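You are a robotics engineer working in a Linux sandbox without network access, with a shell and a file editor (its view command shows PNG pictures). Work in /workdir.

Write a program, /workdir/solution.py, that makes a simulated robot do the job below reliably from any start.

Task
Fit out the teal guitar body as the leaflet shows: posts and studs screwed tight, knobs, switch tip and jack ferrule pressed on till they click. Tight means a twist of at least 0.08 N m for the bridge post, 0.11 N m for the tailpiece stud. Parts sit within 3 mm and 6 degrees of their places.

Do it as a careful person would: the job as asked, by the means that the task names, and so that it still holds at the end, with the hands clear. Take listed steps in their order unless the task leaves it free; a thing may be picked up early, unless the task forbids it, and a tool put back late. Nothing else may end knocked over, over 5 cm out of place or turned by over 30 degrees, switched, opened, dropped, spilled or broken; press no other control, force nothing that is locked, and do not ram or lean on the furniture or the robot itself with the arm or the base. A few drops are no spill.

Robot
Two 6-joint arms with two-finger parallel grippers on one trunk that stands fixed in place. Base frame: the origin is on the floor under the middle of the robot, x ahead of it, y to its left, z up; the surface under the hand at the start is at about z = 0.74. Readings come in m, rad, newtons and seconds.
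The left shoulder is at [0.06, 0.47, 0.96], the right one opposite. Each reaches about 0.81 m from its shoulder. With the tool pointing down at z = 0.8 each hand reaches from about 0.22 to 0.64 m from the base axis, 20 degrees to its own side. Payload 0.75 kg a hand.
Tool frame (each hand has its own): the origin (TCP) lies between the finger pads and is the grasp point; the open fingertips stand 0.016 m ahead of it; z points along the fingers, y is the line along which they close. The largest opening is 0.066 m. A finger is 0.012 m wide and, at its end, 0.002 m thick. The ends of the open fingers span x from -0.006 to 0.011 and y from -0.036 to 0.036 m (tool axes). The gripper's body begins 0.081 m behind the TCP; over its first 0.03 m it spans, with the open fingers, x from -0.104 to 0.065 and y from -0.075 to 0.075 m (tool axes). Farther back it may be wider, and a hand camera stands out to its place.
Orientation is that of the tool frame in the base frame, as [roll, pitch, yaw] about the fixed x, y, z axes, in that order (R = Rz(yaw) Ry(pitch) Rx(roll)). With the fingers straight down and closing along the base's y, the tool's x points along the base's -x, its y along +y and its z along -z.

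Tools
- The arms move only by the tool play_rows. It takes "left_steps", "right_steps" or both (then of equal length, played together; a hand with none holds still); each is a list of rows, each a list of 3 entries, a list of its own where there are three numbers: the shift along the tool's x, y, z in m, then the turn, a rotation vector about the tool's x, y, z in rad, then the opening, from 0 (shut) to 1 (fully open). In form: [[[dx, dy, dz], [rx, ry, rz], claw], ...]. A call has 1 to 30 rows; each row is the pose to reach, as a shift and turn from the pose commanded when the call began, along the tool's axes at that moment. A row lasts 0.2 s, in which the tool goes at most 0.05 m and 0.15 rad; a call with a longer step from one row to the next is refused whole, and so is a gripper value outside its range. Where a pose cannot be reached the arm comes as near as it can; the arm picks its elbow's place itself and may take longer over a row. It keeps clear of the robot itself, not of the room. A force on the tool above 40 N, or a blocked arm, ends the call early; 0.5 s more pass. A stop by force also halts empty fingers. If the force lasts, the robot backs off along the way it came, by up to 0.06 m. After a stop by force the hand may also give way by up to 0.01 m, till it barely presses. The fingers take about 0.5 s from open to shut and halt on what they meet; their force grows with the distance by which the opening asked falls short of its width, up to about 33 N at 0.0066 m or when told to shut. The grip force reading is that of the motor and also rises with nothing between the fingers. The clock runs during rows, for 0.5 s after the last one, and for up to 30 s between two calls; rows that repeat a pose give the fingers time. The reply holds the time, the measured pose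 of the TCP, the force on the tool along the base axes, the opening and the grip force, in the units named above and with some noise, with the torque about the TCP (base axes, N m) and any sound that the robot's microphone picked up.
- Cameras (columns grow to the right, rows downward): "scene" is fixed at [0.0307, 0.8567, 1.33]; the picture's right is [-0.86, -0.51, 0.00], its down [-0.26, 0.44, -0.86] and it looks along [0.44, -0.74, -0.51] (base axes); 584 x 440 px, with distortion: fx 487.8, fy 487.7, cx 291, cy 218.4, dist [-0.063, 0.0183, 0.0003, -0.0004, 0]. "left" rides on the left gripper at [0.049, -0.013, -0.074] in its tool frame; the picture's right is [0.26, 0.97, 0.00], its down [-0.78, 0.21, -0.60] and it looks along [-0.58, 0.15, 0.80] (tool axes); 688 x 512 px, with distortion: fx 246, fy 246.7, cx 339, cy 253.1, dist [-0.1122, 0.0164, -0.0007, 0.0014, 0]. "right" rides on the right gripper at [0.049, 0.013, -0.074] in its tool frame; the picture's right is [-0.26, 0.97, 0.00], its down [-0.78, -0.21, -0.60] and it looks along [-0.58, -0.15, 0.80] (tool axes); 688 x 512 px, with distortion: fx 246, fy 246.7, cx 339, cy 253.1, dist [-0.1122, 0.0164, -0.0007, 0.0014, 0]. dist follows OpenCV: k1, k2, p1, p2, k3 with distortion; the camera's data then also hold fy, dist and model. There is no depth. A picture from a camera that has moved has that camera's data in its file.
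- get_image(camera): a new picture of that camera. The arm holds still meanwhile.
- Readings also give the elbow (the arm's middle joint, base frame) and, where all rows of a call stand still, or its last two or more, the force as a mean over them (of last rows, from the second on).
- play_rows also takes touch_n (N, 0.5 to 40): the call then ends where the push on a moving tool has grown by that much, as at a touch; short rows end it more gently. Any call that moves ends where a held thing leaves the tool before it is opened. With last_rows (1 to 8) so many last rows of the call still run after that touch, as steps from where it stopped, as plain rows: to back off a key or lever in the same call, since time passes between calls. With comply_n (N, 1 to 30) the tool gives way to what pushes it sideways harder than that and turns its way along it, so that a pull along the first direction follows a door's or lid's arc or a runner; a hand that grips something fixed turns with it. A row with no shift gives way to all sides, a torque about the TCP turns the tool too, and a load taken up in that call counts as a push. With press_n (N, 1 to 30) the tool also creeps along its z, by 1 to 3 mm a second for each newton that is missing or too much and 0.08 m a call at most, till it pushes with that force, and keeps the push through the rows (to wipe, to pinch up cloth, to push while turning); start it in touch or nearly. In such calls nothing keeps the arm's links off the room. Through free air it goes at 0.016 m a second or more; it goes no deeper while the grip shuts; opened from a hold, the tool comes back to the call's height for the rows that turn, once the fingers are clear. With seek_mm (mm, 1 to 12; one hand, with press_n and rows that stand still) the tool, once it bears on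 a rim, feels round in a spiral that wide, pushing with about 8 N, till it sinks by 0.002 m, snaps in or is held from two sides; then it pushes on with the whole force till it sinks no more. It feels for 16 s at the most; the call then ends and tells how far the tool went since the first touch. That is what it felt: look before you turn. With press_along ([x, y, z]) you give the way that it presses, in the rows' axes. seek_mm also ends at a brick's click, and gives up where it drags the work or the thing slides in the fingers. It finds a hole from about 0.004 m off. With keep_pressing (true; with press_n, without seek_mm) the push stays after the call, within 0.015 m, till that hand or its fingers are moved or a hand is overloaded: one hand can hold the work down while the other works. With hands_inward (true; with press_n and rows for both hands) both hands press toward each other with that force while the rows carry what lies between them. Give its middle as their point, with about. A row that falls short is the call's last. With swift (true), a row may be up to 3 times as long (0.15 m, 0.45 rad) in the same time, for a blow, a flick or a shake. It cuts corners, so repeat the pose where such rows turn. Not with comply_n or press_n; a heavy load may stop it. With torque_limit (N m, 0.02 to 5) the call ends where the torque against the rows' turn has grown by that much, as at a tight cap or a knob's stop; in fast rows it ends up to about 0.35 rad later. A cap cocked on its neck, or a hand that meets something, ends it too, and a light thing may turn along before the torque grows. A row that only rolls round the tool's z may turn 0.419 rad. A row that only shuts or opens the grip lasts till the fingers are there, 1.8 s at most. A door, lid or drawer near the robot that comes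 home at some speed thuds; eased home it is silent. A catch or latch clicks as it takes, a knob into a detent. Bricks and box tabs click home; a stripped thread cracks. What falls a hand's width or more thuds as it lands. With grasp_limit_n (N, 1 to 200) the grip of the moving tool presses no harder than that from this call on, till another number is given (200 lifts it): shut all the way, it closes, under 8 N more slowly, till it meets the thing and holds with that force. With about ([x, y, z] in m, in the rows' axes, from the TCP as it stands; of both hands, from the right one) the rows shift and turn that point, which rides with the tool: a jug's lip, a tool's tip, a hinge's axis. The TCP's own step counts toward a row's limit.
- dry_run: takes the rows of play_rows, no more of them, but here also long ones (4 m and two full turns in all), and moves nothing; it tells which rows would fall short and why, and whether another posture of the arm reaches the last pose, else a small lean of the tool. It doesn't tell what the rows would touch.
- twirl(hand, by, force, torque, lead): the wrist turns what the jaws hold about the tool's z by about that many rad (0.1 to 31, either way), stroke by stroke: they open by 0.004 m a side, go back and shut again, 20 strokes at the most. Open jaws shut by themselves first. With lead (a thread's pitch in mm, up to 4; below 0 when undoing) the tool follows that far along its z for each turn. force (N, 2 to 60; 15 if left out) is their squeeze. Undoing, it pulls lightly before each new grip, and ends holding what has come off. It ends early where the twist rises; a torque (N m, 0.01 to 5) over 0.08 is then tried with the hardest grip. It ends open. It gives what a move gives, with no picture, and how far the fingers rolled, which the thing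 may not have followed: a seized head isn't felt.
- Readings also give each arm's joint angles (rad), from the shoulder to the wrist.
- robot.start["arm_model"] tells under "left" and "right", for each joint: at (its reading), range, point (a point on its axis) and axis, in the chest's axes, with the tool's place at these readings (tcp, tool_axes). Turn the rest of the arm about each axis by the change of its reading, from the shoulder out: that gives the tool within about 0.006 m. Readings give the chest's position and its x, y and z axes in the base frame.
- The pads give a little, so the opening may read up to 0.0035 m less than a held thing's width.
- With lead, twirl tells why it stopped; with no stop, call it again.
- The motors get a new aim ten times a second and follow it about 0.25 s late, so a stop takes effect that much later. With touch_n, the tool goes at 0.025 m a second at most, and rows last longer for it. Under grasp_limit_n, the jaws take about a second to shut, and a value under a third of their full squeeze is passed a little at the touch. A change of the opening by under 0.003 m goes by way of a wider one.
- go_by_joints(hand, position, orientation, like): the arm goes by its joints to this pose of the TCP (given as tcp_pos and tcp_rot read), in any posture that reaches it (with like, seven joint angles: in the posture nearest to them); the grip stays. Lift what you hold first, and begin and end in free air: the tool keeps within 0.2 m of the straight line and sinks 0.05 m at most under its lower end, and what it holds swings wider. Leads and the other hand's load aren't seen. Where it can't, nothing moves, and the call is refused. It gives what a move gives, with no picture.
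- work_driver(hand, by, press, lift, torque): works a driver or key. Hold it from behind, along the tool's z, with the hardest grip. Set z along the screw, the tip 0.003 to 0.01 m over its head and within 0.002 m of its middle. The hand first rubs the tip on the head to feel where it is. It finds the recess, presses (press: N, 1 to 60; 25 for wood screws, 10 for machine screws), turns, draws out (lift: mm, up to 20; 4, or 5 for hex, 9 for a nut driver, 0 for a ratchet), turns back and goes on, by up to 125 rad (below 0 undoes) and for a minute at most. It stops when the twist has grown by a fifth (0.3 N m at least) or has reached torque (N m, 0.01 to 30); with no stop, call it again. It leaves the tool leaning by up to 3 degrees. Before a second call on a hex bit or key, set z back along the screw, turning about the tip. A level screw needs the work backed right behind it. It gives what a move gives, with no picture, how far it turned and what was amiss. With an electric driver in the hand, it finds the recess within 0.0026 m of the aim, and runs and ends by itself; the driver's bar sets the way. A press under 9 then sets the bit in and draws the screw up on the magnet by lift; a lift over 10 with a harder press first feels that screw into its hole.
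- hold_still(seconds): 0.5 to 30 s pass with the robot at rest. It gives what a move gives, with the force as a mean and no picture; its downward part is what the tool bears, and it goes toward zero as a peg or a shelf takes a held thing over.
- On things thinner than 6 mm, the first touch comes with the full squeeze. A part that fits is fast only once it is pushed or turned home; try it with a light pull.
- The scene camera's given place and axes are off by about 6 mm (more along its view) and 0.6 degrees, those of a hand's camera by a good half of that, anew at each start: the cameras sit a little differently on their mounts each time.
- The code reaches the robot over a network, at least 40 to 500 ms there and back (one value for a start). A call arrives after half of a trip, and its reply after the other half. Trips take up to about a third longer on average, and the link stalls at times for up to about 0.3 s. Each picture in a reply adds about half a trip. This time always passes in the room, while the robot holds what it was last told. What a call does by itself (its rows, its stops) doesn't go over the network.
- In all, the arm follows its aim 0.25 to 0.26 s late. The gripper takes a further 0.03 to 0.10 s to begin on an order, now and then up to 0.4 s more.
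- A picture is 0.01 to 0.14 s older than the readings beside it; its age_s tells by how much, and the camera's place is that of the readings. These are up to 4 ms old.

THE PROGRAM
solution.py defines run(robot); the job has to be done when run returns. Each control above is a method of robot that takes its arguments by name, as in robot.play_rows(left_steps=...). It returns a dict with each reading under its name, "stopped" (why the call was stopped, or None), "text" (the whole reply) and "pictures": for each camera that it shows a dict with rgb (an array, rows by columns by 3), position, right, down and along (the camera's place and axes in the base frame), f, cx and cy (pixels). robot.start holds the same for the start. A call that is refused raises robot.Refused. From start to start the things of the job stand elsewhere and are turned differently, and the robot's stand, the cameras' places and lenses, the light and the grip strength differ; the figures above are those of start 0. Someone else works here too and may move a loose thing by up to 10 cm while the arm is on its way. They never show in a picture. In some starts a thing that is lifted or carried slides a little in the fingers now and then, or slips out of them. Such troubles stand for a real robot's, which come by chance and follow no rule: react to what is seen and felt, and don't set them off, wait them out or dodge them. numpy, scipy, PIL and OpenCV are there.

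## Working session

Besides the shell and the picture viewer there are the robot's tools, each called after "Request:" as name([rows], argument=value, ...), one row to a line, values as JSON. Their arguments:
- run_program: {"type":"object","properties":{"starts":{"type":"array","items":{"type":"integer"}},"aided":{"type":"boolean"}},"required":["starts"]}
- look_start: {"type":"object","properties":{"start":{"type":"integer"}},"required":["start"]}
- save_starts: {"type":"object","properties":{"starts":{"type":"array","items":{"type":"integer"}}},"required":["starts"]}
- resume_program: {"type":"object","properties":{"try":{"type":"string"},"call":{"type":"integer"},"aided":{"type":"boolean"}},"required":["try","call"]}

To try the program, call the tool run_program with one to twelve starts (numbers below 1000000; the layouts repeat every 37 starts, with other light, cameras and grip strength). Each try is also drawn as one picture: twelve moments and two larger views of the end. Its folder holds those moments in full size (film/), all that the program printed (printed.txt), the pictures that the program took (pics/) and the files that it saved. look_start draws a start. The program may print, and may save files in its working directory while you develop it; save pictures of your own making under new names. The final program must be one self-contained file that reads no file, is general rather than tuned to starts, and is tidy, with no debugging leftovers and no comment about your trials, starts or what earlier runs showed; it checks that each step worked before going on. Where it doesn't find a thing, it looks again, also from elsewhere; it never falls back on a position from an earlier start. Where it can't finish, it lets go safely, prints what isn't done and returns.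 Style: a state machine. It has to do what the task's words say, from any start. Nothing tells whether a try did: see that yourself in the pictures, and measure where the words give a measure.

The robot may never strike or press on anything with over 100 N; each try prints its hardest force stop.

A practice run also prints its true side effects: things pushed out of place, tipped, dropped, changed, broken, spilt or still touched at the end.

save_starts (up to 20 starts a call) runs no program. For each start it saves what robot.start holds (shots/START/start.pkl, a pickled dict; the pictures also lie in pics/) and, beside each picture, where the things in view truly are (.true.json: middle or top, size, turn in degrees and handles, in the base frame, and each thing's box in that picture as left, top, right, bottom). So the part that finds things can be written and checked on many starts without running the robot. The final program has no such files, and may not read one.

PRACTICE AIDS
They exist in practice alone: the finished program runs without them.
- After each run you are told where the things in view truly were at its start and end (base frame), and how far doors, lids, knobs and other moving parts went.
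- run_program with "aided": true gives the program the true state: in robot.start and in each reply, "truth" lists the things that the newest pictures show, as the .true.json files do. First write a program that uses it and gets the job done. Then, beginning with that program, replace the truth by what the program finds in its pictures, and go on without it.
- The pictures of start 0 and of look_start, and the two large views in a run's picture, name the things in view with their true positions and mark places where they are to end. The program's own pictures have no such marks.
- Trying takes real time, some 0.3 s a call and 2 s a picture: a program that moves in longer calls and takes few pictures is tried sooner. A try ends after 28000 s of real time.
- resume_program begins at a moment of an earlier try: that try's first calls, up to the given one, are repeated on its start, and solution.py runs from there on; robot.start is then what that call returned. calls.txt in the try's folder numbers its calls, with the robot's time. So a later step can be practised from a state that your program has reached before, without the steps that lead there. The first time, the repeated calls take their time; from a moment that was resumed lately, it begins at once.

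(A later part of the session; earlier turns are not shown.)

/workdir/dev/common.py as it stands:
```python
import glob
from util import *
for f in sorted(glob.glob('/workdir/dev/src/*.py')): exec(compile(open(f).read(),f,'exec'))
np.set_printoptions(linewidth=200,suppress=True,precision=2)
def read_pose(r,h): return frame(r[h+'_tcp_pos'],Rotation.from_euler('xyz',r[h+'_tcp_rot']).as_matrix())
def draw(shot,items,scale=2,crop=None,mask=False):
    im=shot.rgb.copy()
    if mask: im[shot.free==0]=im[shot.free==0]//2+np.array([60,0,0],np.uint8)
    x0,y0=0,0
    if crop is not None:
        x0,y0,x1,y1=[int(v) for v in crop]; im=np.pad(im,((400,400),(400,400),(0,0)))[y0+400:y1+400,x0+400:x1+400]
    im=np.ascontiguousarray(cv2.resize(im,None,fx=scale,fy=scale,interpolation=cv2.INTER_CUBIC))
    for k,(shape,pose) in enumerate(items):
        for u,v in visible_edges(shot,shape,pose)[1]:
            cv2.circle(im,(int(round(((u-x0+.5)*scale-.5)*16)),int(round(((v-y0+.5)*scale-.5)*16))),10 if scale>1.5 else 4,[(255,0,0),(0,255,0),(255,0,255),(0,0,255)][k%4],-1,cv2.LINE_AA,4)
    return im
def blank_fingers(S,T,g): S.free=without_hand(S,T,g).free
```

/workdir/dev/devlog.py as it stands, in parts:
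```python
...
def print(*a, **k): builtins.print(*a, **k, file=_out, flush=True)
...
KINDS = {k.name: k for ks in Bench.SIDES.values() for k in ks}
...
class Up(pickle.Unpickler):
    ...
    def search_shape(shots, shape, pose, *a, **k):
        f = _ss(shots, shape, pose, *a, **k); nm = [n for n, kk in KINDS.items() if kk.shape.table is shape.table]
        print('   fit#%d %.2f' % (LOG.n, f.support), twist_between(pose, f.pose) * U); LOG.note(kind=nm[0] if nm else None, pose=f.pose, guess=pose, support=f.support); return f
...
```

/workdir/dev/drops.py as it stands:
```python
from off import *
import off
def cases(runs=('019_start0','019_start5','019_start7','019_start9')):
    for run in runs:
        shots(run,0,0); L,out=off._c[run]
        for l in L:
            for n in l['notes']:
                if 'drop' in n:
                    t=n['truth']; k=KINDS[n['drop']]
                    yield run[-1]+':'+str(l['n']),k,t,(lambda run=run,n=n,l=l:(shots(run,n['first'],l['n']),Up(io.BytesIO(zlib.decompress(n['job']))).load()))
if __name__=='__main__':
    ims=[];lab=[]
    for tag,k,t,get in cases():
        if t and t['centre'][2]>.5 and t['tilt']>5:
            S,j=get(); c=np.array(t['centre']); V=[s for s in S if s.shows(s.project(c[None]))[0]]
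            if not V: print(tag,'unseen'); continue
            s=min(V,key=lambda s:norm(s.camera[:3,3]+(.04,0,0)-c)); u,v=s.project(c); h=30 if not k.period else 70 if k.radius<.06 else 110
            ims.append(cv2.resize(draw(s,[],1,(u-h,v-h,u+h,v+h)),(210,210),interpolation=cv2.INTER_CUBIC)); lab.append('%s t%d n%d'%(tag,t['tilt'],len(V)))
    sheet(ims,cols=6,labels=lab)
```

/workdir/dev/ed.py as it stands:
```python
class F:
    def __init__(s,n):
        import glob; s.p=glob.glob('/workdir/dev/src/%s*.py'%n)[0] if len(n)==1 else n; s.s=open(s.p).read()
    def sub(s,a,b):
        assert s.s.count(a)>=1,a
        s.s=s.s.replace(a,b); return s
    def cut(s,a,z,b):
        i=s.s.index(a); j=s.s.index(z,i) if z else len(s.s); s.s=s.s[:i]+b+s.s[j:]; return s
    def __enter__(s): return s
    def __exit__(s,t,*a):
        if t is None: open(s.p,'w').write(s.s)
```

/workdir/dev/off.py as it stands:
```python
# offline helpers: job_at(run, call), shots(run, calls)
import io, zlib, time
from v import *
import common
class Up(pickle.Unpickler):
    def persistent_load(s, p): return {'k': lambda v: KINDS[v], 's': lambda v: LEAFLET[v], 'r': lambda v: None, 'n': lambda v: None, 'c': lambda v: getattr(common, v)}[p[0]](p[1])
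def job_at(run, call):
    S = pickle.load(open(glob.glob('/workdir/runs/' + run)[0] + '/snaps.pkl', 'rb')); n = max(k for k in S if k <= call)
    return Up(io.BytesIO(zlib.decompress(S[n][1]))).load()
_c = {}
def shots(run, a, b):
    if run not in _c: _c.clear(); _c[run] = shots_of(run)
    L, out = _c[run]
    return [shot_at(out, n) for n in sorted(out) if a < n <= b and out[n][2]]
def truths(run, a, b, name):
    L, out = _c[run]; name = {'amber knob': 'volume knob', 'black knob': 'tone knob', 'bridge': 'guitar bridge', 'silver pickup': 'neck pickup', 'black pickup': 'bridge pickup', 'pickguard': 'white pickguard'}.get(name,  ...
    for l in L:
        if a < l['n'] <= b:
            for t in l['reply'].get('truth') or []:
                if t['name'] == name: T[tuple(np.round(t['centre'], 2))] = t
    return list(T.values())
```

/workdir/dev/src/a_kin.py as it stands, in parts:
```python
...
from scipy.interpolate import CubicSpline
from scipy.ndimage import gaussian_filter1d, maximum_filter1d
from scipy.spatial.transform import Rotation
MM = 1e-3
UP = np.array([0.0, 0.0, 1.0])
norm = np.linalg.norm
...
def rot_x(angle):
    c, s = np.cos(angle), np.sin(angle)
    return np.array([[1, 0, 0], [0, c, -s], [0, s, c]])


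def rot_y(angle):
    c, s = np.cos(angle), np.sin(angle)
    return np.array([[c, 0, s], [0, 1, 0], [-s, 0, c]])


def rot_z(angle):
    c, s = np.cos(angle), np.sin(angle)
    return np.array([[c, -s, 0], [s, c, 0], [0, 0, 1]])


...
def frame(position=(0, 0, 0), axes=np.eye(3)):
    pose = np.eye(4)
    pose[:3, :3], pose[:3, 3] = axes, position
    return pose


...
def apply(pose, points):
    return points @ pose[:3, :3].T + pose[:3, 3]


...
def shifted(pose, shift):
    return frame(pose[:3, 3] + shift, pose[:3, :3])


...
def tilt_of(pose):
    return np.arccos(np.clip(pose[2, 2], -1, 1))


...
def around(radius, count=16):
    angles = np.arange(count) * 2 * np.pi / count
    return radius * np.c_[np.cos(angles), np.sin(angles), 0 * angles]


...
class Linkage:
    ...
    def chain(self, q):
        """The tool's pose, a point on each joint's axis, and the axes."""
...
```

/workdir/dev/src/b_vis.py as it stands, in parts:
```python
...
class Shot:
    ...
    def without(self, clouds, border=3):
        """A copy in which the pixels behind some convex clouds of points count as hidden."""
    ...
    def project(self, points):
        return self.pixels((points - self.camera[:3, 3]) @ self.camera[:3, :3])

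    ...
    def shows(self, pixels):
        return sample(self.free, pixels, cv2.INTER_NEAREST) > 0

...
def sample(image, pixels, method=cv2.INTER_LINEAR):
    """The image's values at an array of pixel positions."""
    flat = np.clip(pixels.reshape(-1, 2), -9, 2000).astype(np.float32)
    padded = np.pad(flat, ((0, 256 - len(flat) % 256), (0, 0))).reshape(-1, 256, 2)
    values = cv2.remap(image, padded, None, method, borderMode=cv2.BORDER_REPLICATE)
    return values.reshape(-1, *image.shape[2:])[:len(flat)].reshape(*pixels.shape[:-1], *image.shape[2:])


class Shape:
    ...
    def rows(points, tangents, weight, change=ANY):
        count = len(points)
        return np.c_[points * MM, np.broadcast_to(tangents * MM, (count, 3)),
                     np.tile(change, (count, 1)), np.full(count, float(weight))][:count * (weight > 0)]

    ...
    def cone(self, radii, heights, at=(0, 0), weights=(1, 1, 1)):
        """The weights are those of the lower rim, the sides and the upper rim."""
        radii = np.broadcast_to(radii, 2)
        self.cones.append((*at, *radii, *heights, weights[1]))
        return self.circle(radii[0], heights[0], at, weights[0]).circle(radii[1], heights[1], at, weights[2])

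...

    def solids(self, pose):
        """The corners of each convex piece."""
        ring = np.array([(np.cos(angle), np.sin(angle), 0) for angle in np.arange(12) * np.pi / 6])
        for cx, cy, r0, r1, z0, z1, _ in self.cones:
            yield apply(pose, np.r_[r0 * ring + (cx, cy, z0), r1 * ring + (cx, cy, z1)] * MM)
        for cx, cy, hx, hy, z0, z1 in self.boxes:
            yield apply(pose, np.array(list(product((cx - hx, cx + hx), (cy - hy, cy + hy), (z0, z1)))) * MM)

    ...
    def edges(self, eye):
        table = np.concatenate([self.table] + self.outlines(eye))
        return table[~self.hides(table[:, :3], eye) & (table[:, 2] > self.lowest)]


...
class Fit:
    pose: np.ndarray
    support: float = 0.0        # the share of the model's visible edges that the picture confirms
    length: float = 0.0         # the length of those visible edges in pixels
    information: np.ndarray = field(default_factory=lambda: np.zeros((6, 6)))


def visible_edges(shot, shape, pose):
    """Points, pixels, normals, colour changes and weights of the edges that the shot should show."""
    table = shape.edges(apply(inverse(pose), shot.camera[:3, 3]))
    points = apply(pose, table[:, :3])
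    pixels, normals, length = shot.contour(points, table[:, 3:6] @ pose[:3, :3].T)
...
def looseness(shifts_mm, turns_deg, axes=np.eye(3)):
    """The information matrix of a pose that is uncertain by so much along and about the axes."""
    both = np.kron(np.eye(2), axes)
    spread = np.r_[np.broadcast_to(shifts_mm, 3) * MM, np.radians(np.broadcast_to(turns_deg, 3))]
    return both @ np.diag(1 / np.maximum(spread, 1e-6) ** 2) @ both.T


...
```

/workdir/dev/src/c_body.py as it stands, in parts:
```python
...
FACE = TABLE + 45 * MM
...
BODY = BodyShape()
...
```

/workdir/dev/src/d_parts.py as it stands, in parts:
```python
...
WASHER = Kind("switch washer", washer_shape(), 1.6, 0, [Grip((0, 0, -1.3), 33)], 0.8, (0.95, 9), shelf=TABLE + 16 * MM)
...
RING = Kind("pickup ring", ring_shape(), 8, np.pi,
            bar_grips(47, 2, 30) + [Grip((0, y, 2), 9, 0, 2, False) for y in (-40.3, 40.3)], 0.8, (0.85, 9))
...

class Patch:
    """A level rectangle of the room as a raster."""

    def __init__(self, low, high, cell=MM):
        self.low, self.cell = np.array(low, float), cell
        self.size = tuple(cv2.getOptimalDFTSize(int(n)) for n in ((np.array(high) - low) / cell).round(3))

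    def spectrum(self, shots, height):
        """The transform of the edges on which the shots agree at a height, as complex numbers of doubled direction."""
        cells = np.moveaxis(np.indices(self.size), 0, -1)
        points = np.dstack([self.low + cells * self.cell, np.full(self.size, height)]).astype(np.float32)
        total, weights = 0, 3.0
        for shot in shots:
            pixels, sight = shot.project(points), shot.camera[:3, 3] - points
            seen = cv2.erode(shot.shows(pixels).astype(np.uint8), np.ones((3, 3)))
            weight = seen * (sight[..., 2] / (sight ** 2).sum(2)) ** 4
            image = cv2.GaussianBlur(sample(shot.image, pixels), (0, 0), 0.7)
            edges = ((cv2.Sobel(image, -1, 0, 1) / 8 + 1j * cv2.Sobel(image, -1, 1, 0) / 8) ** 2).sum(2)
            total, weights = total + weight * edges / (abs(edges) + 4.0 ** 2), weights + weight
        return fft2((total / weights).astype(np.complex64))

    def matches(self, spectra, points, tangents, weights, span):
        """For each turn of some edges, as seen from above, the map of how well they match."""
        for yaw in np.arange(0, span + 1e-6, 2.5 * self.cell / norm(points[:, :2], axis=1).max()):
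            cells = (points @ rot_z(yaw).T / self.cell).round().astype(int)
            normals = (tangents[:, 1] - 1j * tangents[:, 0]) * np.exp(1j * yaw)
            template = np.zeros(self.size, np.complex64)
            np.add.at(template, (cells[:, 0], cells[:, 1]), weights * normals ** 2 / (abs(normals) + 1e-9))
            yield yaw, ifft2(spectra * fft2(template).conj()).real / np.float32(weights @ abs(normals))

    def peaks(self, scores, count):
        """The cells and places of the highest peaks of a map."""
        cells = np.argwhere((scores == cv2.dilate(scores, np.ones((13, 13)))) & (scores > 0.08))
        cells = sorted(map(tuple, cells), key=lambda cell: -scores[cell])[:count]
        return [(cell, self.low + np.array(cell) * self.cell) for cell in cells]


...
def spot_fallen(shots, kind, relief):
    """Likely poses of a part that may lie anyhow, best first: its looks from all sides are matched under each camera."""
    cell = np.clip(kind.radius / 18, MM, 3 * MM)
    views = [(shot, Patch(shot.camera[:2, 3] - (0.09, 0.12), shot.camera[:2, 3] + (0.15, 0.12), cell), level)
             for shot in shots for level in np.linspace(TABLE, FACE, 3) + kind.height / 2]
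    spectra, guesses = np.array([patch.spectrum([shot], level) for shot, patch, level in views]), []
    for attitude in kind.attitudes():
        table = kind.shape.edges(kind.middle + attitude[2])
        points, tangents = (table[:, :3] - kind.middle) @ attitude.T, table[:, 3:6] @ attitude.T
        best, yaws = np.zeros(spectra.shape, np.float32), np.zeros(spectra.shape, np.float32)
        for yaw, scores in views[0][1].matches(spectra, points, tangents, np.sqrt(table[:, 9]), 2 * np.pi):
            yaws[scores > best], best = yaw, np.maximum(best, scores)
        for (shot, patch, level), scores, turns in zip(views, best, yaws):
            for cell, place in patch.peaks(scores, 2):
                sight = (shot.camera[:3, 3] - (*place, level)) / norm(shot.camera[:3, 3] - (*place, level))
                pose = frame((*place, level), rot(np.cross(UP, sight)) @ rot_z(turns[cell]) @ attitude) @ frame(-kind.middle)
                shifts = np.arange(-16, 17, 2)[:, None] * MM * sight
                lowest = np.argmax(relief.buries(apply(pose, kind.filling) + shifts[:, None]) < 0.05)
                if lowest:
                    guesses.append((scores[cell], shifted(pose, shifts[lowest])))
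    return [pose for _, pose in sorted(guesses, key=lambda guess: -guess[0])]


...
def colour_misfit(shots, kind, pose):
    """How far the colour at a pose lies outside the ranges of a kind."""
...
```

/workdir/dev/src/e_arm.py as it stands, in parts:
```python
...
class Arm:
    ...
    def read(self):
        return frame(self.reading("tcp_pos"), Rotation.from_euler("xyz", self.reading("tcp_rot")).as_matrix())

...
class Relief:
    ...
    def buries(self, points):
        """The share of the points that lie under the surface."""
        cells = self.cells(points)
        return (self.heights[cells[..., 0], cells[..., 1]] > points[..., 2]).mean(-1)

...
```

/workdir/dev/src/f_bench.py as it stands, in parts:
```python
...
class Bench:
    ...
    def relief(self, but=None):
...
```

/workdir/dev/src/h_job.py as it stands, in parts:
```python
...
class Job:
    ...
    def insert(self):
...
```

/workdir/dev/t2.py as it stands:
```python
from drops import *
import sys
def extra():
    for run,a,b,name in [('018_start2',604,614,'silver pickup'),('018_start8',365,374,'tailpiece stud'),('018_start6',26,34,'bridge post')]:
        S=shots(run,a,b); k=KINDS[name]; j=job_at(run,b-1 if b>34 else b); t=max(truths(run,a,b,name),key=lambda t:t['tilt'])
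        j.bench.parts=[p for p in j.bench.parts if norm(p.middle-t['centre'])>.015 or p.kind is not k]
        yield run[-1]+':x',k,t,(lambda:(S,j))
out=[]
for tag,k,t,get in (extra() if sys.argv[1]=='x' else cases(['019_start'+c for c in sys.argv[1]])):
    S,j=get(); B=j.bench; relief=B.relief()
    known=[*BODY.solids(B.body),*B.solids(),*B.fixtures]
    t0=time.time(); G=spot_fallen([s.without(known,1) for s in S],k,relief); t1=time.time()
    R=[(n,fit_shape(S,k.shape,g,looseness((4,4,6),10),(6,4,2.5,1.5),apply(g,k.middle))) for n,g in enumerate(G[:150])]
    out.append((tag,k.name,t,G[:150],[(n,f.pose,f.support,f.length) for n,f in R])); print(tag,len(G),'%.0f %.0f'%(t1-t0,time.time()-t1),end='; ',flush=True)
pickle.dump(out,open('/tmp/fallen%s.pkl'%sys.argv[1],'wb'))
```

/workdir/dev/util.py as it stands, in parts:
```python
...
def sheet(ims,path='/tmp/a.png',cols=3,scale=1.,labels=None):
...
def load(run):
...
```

```bash
cd /workdir/dev && cat > t3.py <<'EOF'
from drops import *
exec(open('t2.py').read().split('out=[]')[0])
import itertools
D={}
for f in ('05','79','x'):
    for r in pickle.load(open('/tmp/fallen%s.pkl'%f,'rb')): D[r[0]]=r
for tag,k,t,get in itertools.chain(cases(),extra()):
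    S,j=get(); B=j.bench; relief=B.relief(); _,_,_,G,R=D[tag]; rows=[]
    for n,p,s,ln in R:
        m=apply(p,k.middle); near=t is not None and norm(m-t['centre'])<.012; ok=near and abs(np.degrees(tilt_of(p))-t['tilt'])<12
        if near and k in (RING,WASHER): ok=ok or abs(180-np.degrees(tilt_of(p))-t['tilt'])<12
        rows.append((s,n,ln,ok,near,np.degrees(tilt_of(p)),p))
    rows.sort(key=lambda r:-r[0])
    def sh(r):
        if r is None: return ' '*9+'-'+' '*20
        pts=apply(r[6],k.filling)
        return '%.2f#%-3d L%-4d t%-3d c%.1f b%.1f%s'%(r[0]/k.support,r[1],r[2],r[5],colour_misfit(S,k,r[6]),relief.buries(pts+UP*.002),'F' if relief.buries(pts-UP*.007)==0 else ' ')
    f=lambda c:next((r for r in rows if c(r)),None)
    print('%-6s%-7s'%(tag,k.name.split()[-1][:6]),'%3s'%(t['tilt'] if t else '?'),'|',sh(f(lambda r:r[3])),'|',sh(f(lambda r:r[4] and not r[3]))[:21],'|',sh(f(lambda r:not r[4])))
EOF
python3 t3.py | sed -E 's/ +/ /g'
```

```text
0:77 post 0 | 1.16#0 L513 t0 c0.0 b0.0 | 0.79#105 L514 t14 c | 0.60#35 L158 t148 c0.0 b0.0 
0:103 tailpi 0 | - | 0.88#148 L1399 t13 c | 0.64#97 L1338 t175 c0.0 b0.0 
0:128 stud 90 | 1.01#38 L519 t89 c0.0 b0.0 | 0.63#5 L472 t163 c | 0.69#91 L537 t90 c0.0 b0.0 
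0:153 bridge 0 | - | 0.96#70 L848 t103 c | 1.11#120 L692 t101 c0.0 b0.8 
0:180 pickup 90 | 1.02#63 L462 t78 c0.0 b0.0 | 1.14#31 L586 t75 c | 1.08#54 L544 t89 c0.4 b0.8 
0:214 pickup 0 | - | - | 1.03#20 L447 t92 c0.2 b0.7 
0:244 ring 31 | 0.89#70 L1228 t148 c0.0 b0.0 | 0.50#128 L1341 t164 c | 0.71#34 L903 t96 c0.0 b0.7 
0:271 pickgu 19 | - | 0.21#138 L228 t163 c | 1.15#17 L113 t159 c0.0 b0.0 
0:298 ferrul ? | - | - | 0.76#2 L190 t161 c0.0 b0.0 
0:325 washer 0 | 1.15#19 L833 t1 c0.0 b0.0 | 0.87#35 L455 t164 c | 1.01#10 L172 t91 c0.0 b0.3 
0:351 tip ? | - | - | 1.27#54 L325 t89 c0.0 b0.0 
0:376 knob 0 | 1.06#2 L625 t0 c0.0 b0.0 | 0.59#22 L541 t156 c | 0.60#41 L468 t48 c0.5 b0.0 
0:401 knob 87 | 0.83#26 L521 t86 c0.0 b0.0 | 0.59#0 L483 t102 c | 0.66#10 L326 t95 c0.0 b0.2 
5:72 post 0 | 1.09#11 L384 t1 c0.0 b0.0 | 0.87#13 L246 t162 c | 0.59#122 L274 t71 c0.0 b0.1 
5:98 tailpi 30 | - | 0.95#65 L1277 t149 c | 0.68#12 L1202 t112 c0.6 b0.0 
5:124 stud 90 | 1.01#11 L295 t88 c0.0 b0.0 | 0.82#52 L288 t58 c | 0.68#10 L231 t161 c0.0 b0.0 
5:149 bridge 162 | 0.87#55 L650 t171 c0.0 b0.0 | 1.01#92 L662 t177 c | 1.03#149 L669 t92 c0.0 b0.8 
5:175 pickup 0 | - | 1.17#108 L440 t179 c | 1.05#144 L630 t131 c0.8 b0.1 
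5:200 pickup 0 | - | - | 1.28#93 L360 t100 c0.0 b0.8 
5:225 ring 19 | 1.05#77 L2367 t19 c0.0 b0.0 | 0.45#72 L2281 t38 c | 0.65#73 L1745 t77 c0.0 b0.2 
5:251 pickgu 23 | - | 0.04#31 L114 t144 c | 1.14#71 L108 t124 c0.0 b0.2 
5:276 ferrul ? | - | - | 1.17#0 L424 t1 c0.0 b0.0 
5:302 washer 0 | 1.11#29 L710 t3 c0.0 b0.0 | 0.91#32 L700 t14 c | 0.99#1 L184 t79 c0.0 b0.5 
5:328 tip ? | - | - | 1.37#39 L321 t87 c0.0 b0.0 
5:353 knob 0 | 1.02#1 L646 t0 c0.0 b0.0 | 0.59#46 L545 t79 c | 0.61#34 L478 t50 c0.5 b0.0 
5:380 knob 0 | - | - | 0.55#24 L258 t87 c0.0 b0.1 
7:71 post 127 | - | - | 0.70#139 L161 t71 c0.0 b0.0 
7:99 tailpi 0 | - | - | 0.63#97 L501 t89 c0.1 b0.2 
7:127 stud 180 | 0.90#2 L468 t178 c0.0 b0.0 | 0.64#51 L440 t153 c | 0.99#5 L426 t1 c0.0 b0.2 
7:152 bridge 90 | 1.01#79 L718 t97 c0.0 b0.0 | 0.97#102 L487 t121 c | 1.01#78 L673 t97 c0.0 b0.2 
7:177 pickup 0 | - | - | 1.11#86 L632 t89 c0.6 b0.3 
7:202 pickup 0 | 0.70#110 L1272 t5 c0.0 b0.0 | 0.91#120 L517 t169 c | 1.10#19 L562 t134 c0.1 b0.1 
7:228 ring 29 | 0.97#128 L1845 t29 c0.0 b0.0 | 0.51#95 L2020 t13 c | 0.73#23 L922 t90 c0.1 b0.2 
7:255 pickgu 19 | - | 0.34#134 L237 t156 c | 1.06#0 L110 t154 c0.0 b0.0F
7:282 ferrul ? | - | - | 0.82#14 L129 t88 c0.0 b0.0 
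7:309 washer 0 | 1.10#21 L833 t0 c0.0 b0.0 | 0.65#60 L792 t17 c | 0.90#10 L141 t81 c0.4 b0.1 
7:334 tip ? | - | - | 1.33#10 L139 t31 c0.5 b0.2 
7:361 knob 180 | 0.96#5 L591 t179 c0.0 b0.0 | 0.78#58 L598 t167 c | 0.51#80 L324 t173 c0.0 b0.1 
7:386 knob 0 | 1.20#1 L790 t0 c0.0 b0.0 | 0.56#56 L786 t31 c | 0.68#91 L200 t43 c0.1 b0.0 
9:71 post 59 | 0.80#67 L364 t55 c0.0 b0.0 | 0.64#20 L342 t22 c | 0.85#74 L352 t60 c0.0 b0.0 
9:98 tailpi 0 | - | 0.79#34 L1463 t168 c | 0.96#123 L1402 t2 c0.0 b0.0 
9:123 stud 90 | 0.50#77 L302 t79 c0.0 b0.0 | 0.52#57 L301 t64 c | 1.02#2 L297 t89 c0.0 b0.0 
9:148 bridge 0 | - | 0.67#63 L760 t172 c | 1.03#80 L1021 t107 c0.0 b0.0 
9:176 pickup 90 | 1.36#12 L746 t88 c0.2 b0.0 | - | 1.38#48 L715 t84 c0.4 b0.0 
9:202 pickup 0 | - | 0.86#136 L549 t173 c | 0.98#139 L482 t149 c0.1 b0.2 
9:227 ring 39 | - | - | 0.55#68 L1088 t46 c0.0 b0.3 
9:253 pickgu 0 | - | - | 1.22#58 L654 t170 c0.0 b0.0 
9:278 ferrul ? | - | - | 0.95#44 L117 t101 c0.0 b0.6 
9:304 washer 4 | 1.15#25 L838 t4 c0.0 b0.0 | 0.60#60 L789 t24 c | 1.10#7 L212 t74 c0.0 b0.1 
9:338 tip ? | - | - | 1.27#22 L126 t30 c0.4 b0.6 
9:364 knob 0 | 1.06#12 L834 t0 c0.0 b0.0 | 0.59#63 L721 t77 c | 0.88#70 L335 t92 c0.4 b0.0 
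9:390 knob 180 | 0.83#2 L500 t170 c0.0 b0.0 | 0.81#18 L501 t165 c | 0.64#11 L291 t82 c0.1 b0.0 
2:x pickup 60 | - | - | 0.97#35 L540 t60 c0.1 b0.5 
8:x stud 147 | 0.92#10 L210 t148 c0.0 b0.0 | 0.80#6 L183 t23 c | 0.74#8 L189 t28 c0.0 b0.1 
6:x post 126 | 0.91#14 L168 t124 c0.0 b0.0 | 0.87#10 L230 t55 c | 0.75#16 L54 t172 c0.0 b0.0 
```

```bash
cd /workdir/dev && cat > /tmp/e.py <<'EOF'
import sys; sys.path.insert(0,'/workdir/dev')
from ed import F
with F('b') as f:
    f.sub('''    def solids(self, pose):''','''    def evened(self):
        """A copy in which the lower edges count as much as the upper ones, for a part that lies anyhow."""
        shape = copy(self)
        shape.table = np.c_[self.table[:, :9], np.where(self.table[:, 9] > 0.15, np.ceil(self.table[:, 9]), 0.2)]
        shape.cones = [(*cone[:6], np.ceil(cone[6])) for cone in self.cones]
        return shape

    def solids(self, pose):''')
    f.sub('''    information: np.ndarray = field(default_factory=lambda: np.zeros((6, 6)))
''','''    information: np.ndarray = field(default_factory=lambda: np.zeros((6, 6)))

    @property
    def evidence(self):
        """How far the support stands out from chance."""
        return (self.support - 0.25) * np.sqrt(self.length)
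''')
with F('d') as f:
    f.sub('table = kind.shape.edges(kind.middle + attitude[2])','table = kind.shape.evened().edges(kind.middle + attitude[2])')
    f.sub('np.sqrt(table[:, 9]), 2','table[:, 9], 2')
    f.sub("guesses.append((scores[cell], shifted(pose, shifts[lowest])))","guesses.append(Fit(shifted(pose, shifts[lowest]), scores[cell] + 0.1, table[:, 9] @ norm(tangents[:, :2], axis=1)))")
    f.sub("return [pose for _, pose in sorted(guesses, key=lambda guess: -guess[0])]","return [guess.pose for guess in sorted(guesses, key=lambda guess: -guess.evidence)]")
EOF
python3 /tmp/e.py; sed -i 's/fit_shape(S,k.shape,/fit_shape(S,k.shape.evened(),/; s/S,j=get(); B=j.bench; relief=B.relief()$/if not (k.period or t and t["tilt"]>5) or t and t["centre"][2]<.5: continue\n    S,j=get(); B=j.bench; relief=B.relief()/' t2.py
cat > t3.py <<'EOF'
from drops import *
exec(open('t2.py').read().split('out=[]')[0])
import itertools
D={}
for f in ('05','79','x'):
    for r in pickle.load(open('/tmp/fallen%s.pkl'%f,'rb')): D[r[0]]=r
ims=[];lab=[]
for tag,k,t,get in itertools.chain(cases(),extra()):
    if tag not in D: continue
    S,j=get(); B=j.bench; relief=B.relief(); _,_,_,G,R=D[tag]; rows=[]
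    for n,p,s,ln in R:
        m=apply(p,k.middle); near=t is not None and norm(m-t['centre'])<.02; ok=near and abs(np.degrees(tilt_of(p))-t['tilt'])<12
        if near and k in (RING,WASHER): ok=ok or abs(180-np.degrees(tilt_of(p))-t['tilt'])<12
        if relief.buries(apply(p,k.filling)+UP*.002)<.2: rows.append((s,n,Fit(p,s,ln).evidence,ok,near,np.degrees(tilt_of(p)),p))
    rows.sort(key=lambda r:-r[2])
    def sh(r): return '-' if r is None else 'e%.0f %.2f#%d t%d c%.1f'%(r[2],r[0],r[1],r[5],colour_misfit(S,k,r[6]))
    f=lambda c:next((r for r in rows if c(r)),None)
    print('%s %s'%(tag,k.name.split()[-1][:6]),t['tilt'],'|',sh(f(lambda r:r[3])),'|',sh(f(lambda r:r[4] and not r[3]))[:-5],'|',sh(f(lambda r:not r[4])),'' if rows and rows[0][3] else 'BAD')
EOF
export OMP_NUM_THREADS=1 OPENBLAS_NUM_THREADS=1; (python3 t2.py 05; python3 t2.py x) > /tmp/o1 2>&1 & python3 t2.py 79 >/tmp/o2 2>&1; wait; tail -c 100 /tmp/o1; python3 t3.py | sed 's/ c0.0//g'
```

```text
 850 12 8; 5:200 923 15 10; 5:225 498 9 11; 5:251 640 15 5; 2:x 752 12 8; 8:x 109 10 3; 6:x 99 7 4; 0:103 tailpi 0 | e16 0.59#144 t1 | e16 0.61#126 t14 | e6 0.42#86 t90 c0.1 BAD
0:128 stud 90 | e11 0.74#28 t88 | e5 0.46#4 t163 | e3 0.43#68 t78 c0.5 
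0:153 bridge 0 | e26 0.74#149 t5 | e16 0.69#115 t178 | e7 0.42#114 t76 
0:180 pickup 90 | e10 0.55#148 t90 | e8 0.50#13 t75 | e10 0.57#149 t176 c1.0 
0:244 ring 31 | e23 0.75#57 t148 | e7 0.40#131 t166 | e5 0.37#14 t96 
0:271 pickgu 19 | e28 0.87#47 t18 | e0 0.25#53 t6 | e2 0.32#142 t154 
0:401 knob 87 | e9 0.63#26 t86 | e4 0.40#24 t156 | e1 0.30#70 t90 c0.4 
5:98 tailpi 30 | e17 0.64#142 t29 | e16 0.65#81 t149 | e9 0.46#132 t152 c0.3 
5:124 stud 90 | e9 0.76#7 t87 | e6 0.62#30 t60 | e2 0.38#80 t56 
5:149 bridge 162 | e19 0.78#99 t168 | e16 0.71#100 t176 | e9 0.51#36 t82 
5:175 pickup 0 | e23 0.72#108 t0 c0.1 | e17 0.75#134 t178 | e11 0.57#5 t116 c0.8 
5:200 pickup 0 | - |  | e10 0.64#77 t174 c0.2 BAD
5:225 ring 19 | e30 0.81#30 t160 | e12 0.47#143 t139 | e7 0.40#127 t100 
5:251 pickgu 23 | e28 0.89#37 t22 | e2 0.37#85 t153 | e12 0.77#111 t155 
7:127 stud 180 | e9 0.65#40 t177 | e10 0.73#5 t1 | e3 0.40#63 t92 c0.1 BAD
7:152 bridge 90 | e11 0.53#80 t97 | e11 0.57#86 t102 | e10 0.52#140 t96 BAD
7:177 pickup 0 | - |  | e11 0.63#50 t117 c0.5 BAD
7:202 pickup 0 | e8 0.45#17 t4 | e9 0.46#82 t28 | e9 0.55#113 t40 c0.1 BAD
7:228 ring 29 | e25 0.75#57 t150 | e9 0.42#77 t167 | e8 0.46#45 t90 
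7:255 pickgu 19 | - | e1 0.31#145 t170 | e9 0.63#111 t128 BAD
7:361 knob 180 | e13 0.74#7 t179 | e9 0.58#42 t166 | e4 0.44#86 t105 
9:71 post 59 | e9 0.64#94 t59 | e6 0.50#115 t121 | e3 0.38#58 t159 
9:98 tailpi 0 | e19 0.65#108 t1 | e15 0.57#145 t15 | e5 0.38#73 t97 c0.1 
9:123 stud 90 | e9 0.75#28 t88 | e7 0.66#33 t70 | e4 0.44#117 t82 c0.6 
9:148 bridge 0 | e28 0.75#78 t1 | e17 0.68#66 t176 | e11 0.52#56 t70 
9:176 pickup 90 | e21 0.89#8 t85 c0.4 | e8 0.49#145 t73 | e14 0.66#86 t95 c0.2 
9:202 pickup 0 | e14 0.59#63 t1 | e12 0.61#35 t170 | e10 0.58#86 t177 c0.1 
9:227 ring 39 | e23 0.66#132 t140 | e1 0.27#127 t12 | e4 0.32#29 t5 
9:253 pickgu 0 | e28 0.88#27 t0 | e9 0.45#65 t20 | e18 0.97#97 t170 
9:390 knob 180 | e10 0.64#5 t173 | e9 0.62#24 t166 | e5 0.50#10 t82 c0.1 
2:x pickup 60 | - |  | e9 0.56#40 t178 c0.1 BAD
8:x stud 147 | e7 0.68#6 t148 | e5 0.60#7 t23 | e3 0.42#47 t155 c0.3 
6:x post 126 | e8 0.66#8 t124 | e7 0.63#9 t53 | e4 0.60#14 t145 
```

```bash
cd /workdir/dev && cat > t4.py <<'EOF'
from drops import *
import common
for tag,k,t,get in cases(['019_start5']):
    if tag not in ('5:200','5:98'): continue
    S,j=get(); B=j.bench; relief=B.relief(); known=[*BODY.solids(B.body),*B.solids(),*B.fixtures]; G=[]
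    F0=common.Fit
    common.Fit=lambda *a:(G.append(F0(*a)),G[-1])[1]
    SS=[s.without(known,1) for s in S]
    spot_fallen(SS,k,relief); common.Fit=F0
    G.sort(key=lambda g:-g.support)
    for n,g in enumerate(G):
        m=apply(g.pose,k.middle); 
        if n<5 or norm(m-t['centre'])<.015 and n<60: print(n,'%.2f %.3f'%(g.support-.1,g.length),m*1e3,int(np.degrees(tilt_of(g.pose))))
    ims=[]
    for s in SS:
        p=Patch(s.camera[:2,3]-(.09,.12),s.camera[:2,3]+(.15,.12),k.radius/18); e=ifft2(p.spectrum([s],FACE+.012))
        ims.append(cv2.cvtColor(np.dstack([np.angle(e)%(2*np.pi)/2/np.pi*180,np.full(e.shape,255),abs(e)*255]).astype(np.uint8),cv2.COLOR_HSV2RGB))
    sheet(ims,cols=4,scale=2.5)
EOF
python3 t4.py
```

```text
0 0.89 0.697 [251.81 -31.81 747.73] 97
1 0.89 0.677 [326.27  22.84 779.69] 171
2 0.89 0.677 [335.    25.97 766.36] 148
3 0.89 0.697 [252.37  50.02 747.75] 92
4 0.88 0.706 [331.29  21.87 772.05] 162
5 0.88 0.677 [327.2   22.8  779.32] 171
7 0.87 0.441 [325.53  23.53 785.03] 154
8 0.87 0.622 [328.87  24.54 761.03] 135
9 0.87 0.471 [327.92  22.12 773.97] 160
10 0.87 0.471 [333.02  21.15 766.35] 147
14 0.87 0.471 [329.39  22.51 779.64] 158
15 0.86 0.706 [333.35  24.   773.93] 161
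36 0.85 0.471 [334.17  24.98 770.14] 146
38 0.85 0.528 [317.44  20.16 758.57] 146
41 0.85 0.463 [330.55  21.2  773.96] 164
42 0.84 0.467 [333.02  21.15 766.35] 134
45 0.84 0.441 [332.89  26.96 762.56] 131
47 0.84 0.402 [320.87  23.57 764.41] 131
52 0.84 0.441 [323.54  22.85 779.73] 154
53 0.84 0.441 [323.81  22.72 757.32] 165
54 0.84 0.463 [331.29  24.69 772.06] 162
56 0.84 0.441 [323.34  17.53 759.21] 153
0 0.90 0.214 [463.   -13.57 788.59] 154
1 0.88 0.214 [462.39 -13.7  789.27] 154
2 0.88 0.227 [463.46 -13.25 792.18] 138
3 0.88 0.227 [462.1  -15.69 790.38] 147
4 0.87 0.214 [463.69  69.73 787.21] 150
```

View /tmp/a.png

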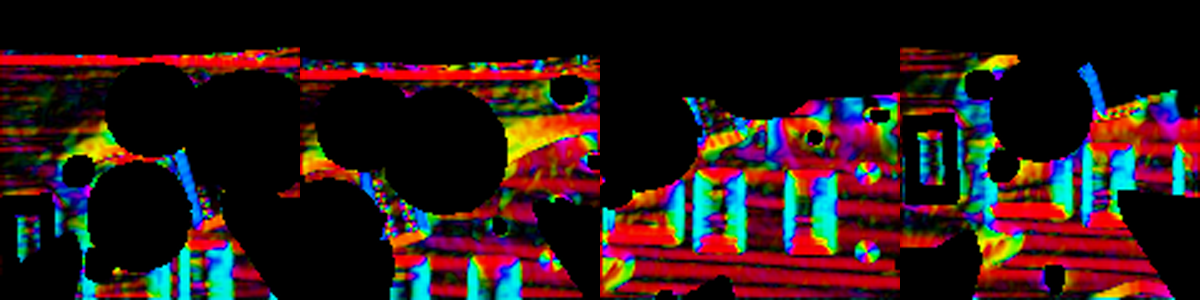

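```bash
cd /workdir/dev && cat > /tmp/e.py <<'EOF'
import sys; sys.path.insert(0,'/workdir/dev')
from ed import F
with F('d') as f:
    f.cut('class Patch:','    def matches(','''class Patch:
    """A level rectangle of the room as a raster whose cells are a whole number of mm wide."""

    def __init__(self, low, high, coarseness=1):
        self.low, self.coarseness, self.cell = np.array(low, float), coarseness, coarseness * MM
        self.size = tuple(cv2.getOptimalDFTSize(round(n)) for n in (np.array(high) - low) / self.cell)

    def spectrum(self, shots, height):
        """The transform of the edges on which the shots agree at a height, as complex numbers of doubled direction."""
        fine = np.moveaxis(np.indices(np.multiply(self.size, self.coarseness)), 0, -1) - (self.coarseness - 1) / 2
        points = np.dstack([self.low + fine * MM, np.full(fine.shape[:2], height)]).astype(np.float32)
        total, weights = 0, 3.0
        for shot in shots:
            pixels, sight = shot.project(points), shot.camera[:3, 3] - points
            seen = cv2.erode(shot.shows(pixels).astype(np.uint8), np.ones((3, 3)))
            weight = seen * (sight[..., 2] / (sight ** 2).sum(2)) ** 4
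            image = cv2.GaussianBlur(sample(shot.image, pixels), (0, 0), 0.7)
            edges = ((cv2.Sobel(image, -1, 0, 1) / 8 + 1j * cv2.Sobel(image, -1, 1, 0) / 8) ** 2).sum(2)
            total = total + weight * edges / (abs(edges) + cv2.GaussianBlur(abs(edges), (0, 0), 2) + 4.0 ** 2)
            weights = weights + weight
        edges = (total / weights).reshape(self.size[0], self.coarseness, self.size[1], -1).mean((1, 3))
        return fft2((edges - 0.8 * gaussian_filter(edges, 4)).astype(np.complex64))

''')
    f.sub('cell = np.clip(kind.radius / 18, MM, 3 * MM)','coarseness = int(1 + kind.radius / 0.035)')
    f.sub('(0.15, 0.12), cell)','(0.15, 0.12), coarseness)')
    f.sub('(scores > 0.08)','(scores > 0.03)')
    f.sub('scores[cell] + 0.1,','scores[cell] + 0.23,')
with F('a') as f: f.sub('import gaussian_filter1d','import gaussian_filter, gaussian_filter1d')
with F('drops.py') as f:
    f.sub("Up(io.BytesIO(zlib.decompress(n['job']))).load()))","fixed(Up(io.BytesIO(zlib.decompress(n['job']))).load(),run,l['n'])))")
    f.sub("def cases(",'''def fixed(j,run,upto):
    N=[n for l in off._c[run][0] for n in l['notes'] if 'drop' in n and l['n']<upto]
    for i,n in enumerate(N):
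        t,k=n['truth'],KINDS[n['drop']]; c=np.array(t['centre']) if t else np.zeros(3)
        if not t or c[2]<.5: j.bench.fixtures[i-len(N)]=around(.001)
        elif k.period: j.bench.fixtures[i-len(N)]=np.array(list(product((-.5,.5),repeat=3)))*t['size']@rot_z(np.radians(t['yaw'])).T+c
    return j
def cases(''')
EOF
python3 /tmp/e.py; export OMP_NUM_THREADS=1 OPENBLAS_NUM_THREADS=1; (python3 t2.py 05; python3 t2.py x) > /tmp/o1 2>&1 & python3 t2.py 79 >/tmp/o2 2>&1; wait; tail -c 100 /tmp/o1; python3 t3.py | sed 's/ c0.0//g'
```

```text
 820 14 8; 5:200 886 13 6; 5:225 456 17 10; 5:251 726 14 4; 2:x 704 11 5; 8:x 104 7 3; 6:x 102 5 3; 0:103 tailpi 0 | e16 0.59#10 t1 | e16 0.61#35 t14 | e10 0.47#108 t170 BAD
0:128 stud 90 | e11 0.74#25 t88 | e6 0.49#8 t177 | e4 0.44#98 t75 c0.5 
0:153 bridge 0 | e27 0.75#92 t1 | e16 0.69#127 t178 | e11 0.68#149 t100 
0:180 pickup 90 | e10 0.61#7 t79 | e9 0.53#65 t75 | e10 0.55#25 t97 c1.0 
0:244 ring 31 | e22 0.75#62 t31 | e7 0.41#99 t132 | e10 0.59#64 t96 
0:271 pickgu 19 | e28 0.87#108 t18 | e1 0.27#74 t32 | e3 0.48#101 t162 
0:401 knob 87 | e9 0.62#27 t85 | e4 0.39#78 t156 | e2 0.37#33 t68 c0.4 
5:98 tailpi 30 | e20 0.70#131 t30 | e16 0.64#96 t147 | e9 0.50#72 t93 c0.2 
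5:124 stud 90 | e9 0.76#7 t87 | e6 0.60#31 t105 | e2 0.33#23 t16 c0.2 
5:149 bridge 162 | e19 0.78#107 t168 | e16 0.71#131 t176 | e8 0.47#2 t91 
5:175 pickup 0 | e23 0.72#134 t0 c0.1 | e11 0.60#140 t175 | e11 0.57#36 t116 c0.8 
5:200 pickup 0 | - | e13 0.65#75 t172 | e10 0.60#128 t175 c0.1 BAD
5:225 ring 19 | e30 0.81#9 t19 | e10 0.43#103 t138 | e5 0.36#44 t61 
5:251 pickgu 23 | e28 0.89#111 t22 | e0 0.27#55 t157 | e16 0.91#69 t145 
7:127 stud 180 | e9 0.65#4 t179 | e5 0.48#6 t14 | e2 0.37#50 t88 c0.1 
7:152 bridge 90 | e12 0.57#119 t96 | e11 0.59#108 t121 | e10 0.54#20 t97 
7:177 pickup 0 | - | e6 0.42#149 t162 | e9 0.62#56 t166 c0.4 BAD
7:202 pickup 0 | e7 0.42#99 t6 | e11 0.56#36 t170 | e9 0.55#7 t170 c0.1 BAD
7:228 ring 29 | e25 0.75#32 t150 | e6 0.37#34 t16 | e10 0.50#107 t90 c0.4 
7:255 pickgu 19 | e26 0.87#97 t18 | e5 0.37#57 t44 | e10 0.64#149 t127 
7:361 knob 180 | e13 0.74#11 t179 | e9 0.60#17 t167 | e4 0.48#67 t129 
9:71 post 59 | e9 0.64#23 t59 | e6 0.50#83 t118 | e2 0.37#35 t9 
9:98 tailpi 0 | e19 0.67#57 t1 | e14 0.56#46 t159 | e11 0.49#36 t170 
9:123 stud 90 | e9 0.75#16 t88 | e7 0.66#4 t69 | e7 0.63#21 t90 
9:148 bridge 0 | e28 0.75#11 t1 | e18 0.57#80 t14 | e10 0.50#94 t169 
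9:176 pickup 90 | - |  | e12 0.64#47 t93 BAD
9:202 pickup 0 | - | e11 0.57#113 t170 | e8 0.65#101 t100 c0.3 BAD
9:227 ring 39 | e23 0.66#48 t39 | e11 0.46#111 t127 | e9 0.41#18 t104 
9:253 pickgu 0 | e28 0.88#107 t0 | e3 0.40#135 t146 | e18 0.97#65 t174 
9:390 knob 180 | e10 0.64#6 t173 | e9 0.59#10 t167 | e4 0.43#12 t92 c0.1 
2:x pickup 60 | - | e-2 0.18#145 t88 | e9 0.56#81 t178 c0.1 BAD
8:x stud 147 | e6 0.65#2 t148 | e6 0.66#12 t28 | e2 0.46#47 t158 c0.4 
6:x post 126 | e8 0.66#13 t124 | e7 0.63#20 t53 | e4 0.60#10 t145 
```

```bash
cd /workdir/dev && cat > t4.py <<'EOF'
from drops import *
exec(open('t2.py').read().split('out=[]')[0])
import itertools
ims=[];lab=[]
for tag,k,t,get in itertools.chain(cases(),extra()):
    if tag not in ('5:200','7:202','9:176','2:x','7:177','9:202'): continue
    S,j=get(); B=j.bench; y=rot_z(np.radians(t['yaw'])); a=np.radians(t['tilt'])
    fs=[search_shape(S,k.shape.evened(),frame(t['centre'],y@r)@frame(-k.middle),looseness(4,3),.9,12,np.array(t['centre'])) for r in ([np.eye(3)] if not a else [rot_x(a),rot_x(-a),rot_y(a),rot_y(-a),rot_z(1.57)@rot_y(a),rot_z(1.57)@rot_y(-a),rot_z(.8)@rot_y(a),rot_z(.8)@rot_y(-a)])]
    f=max(fs,key=lambda f:f.evidence); print(tag,'%.2f %.0f'%(f.support,f.evidence),(apply(f.pose,k.middle)-t['centre'])*1e3)
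    V=sorted(S,key=lambda s:-len(visible_edges(s,k.shape,f.pose)[0]))
    for s in V[:2]:
        u,v=s.project(np.array(t['centre'])); ims.append(draw(s,[(k.shape,f.pose)],2,(u-75,v-75,u+75,v+75))); lab.append(tag)
sheet(ims,cols=4,labels=lab)
EOF
python3 t4.py
```

```text
5:200 0.60 14 [ 3.   -2.15 -1.59]
7:177 0.66 18 [-7.14 -2.66  1.64]
7:202 0.54 12 [-6.3  -2.03 -1.44]
9:176 0.73 15 [-11.46  -0.04   2.74]
9:202 0.26 1 [ 3.53  3.43 -0.76]
2:x 0.47 6 [-2.3   7.21 -1.83]
```

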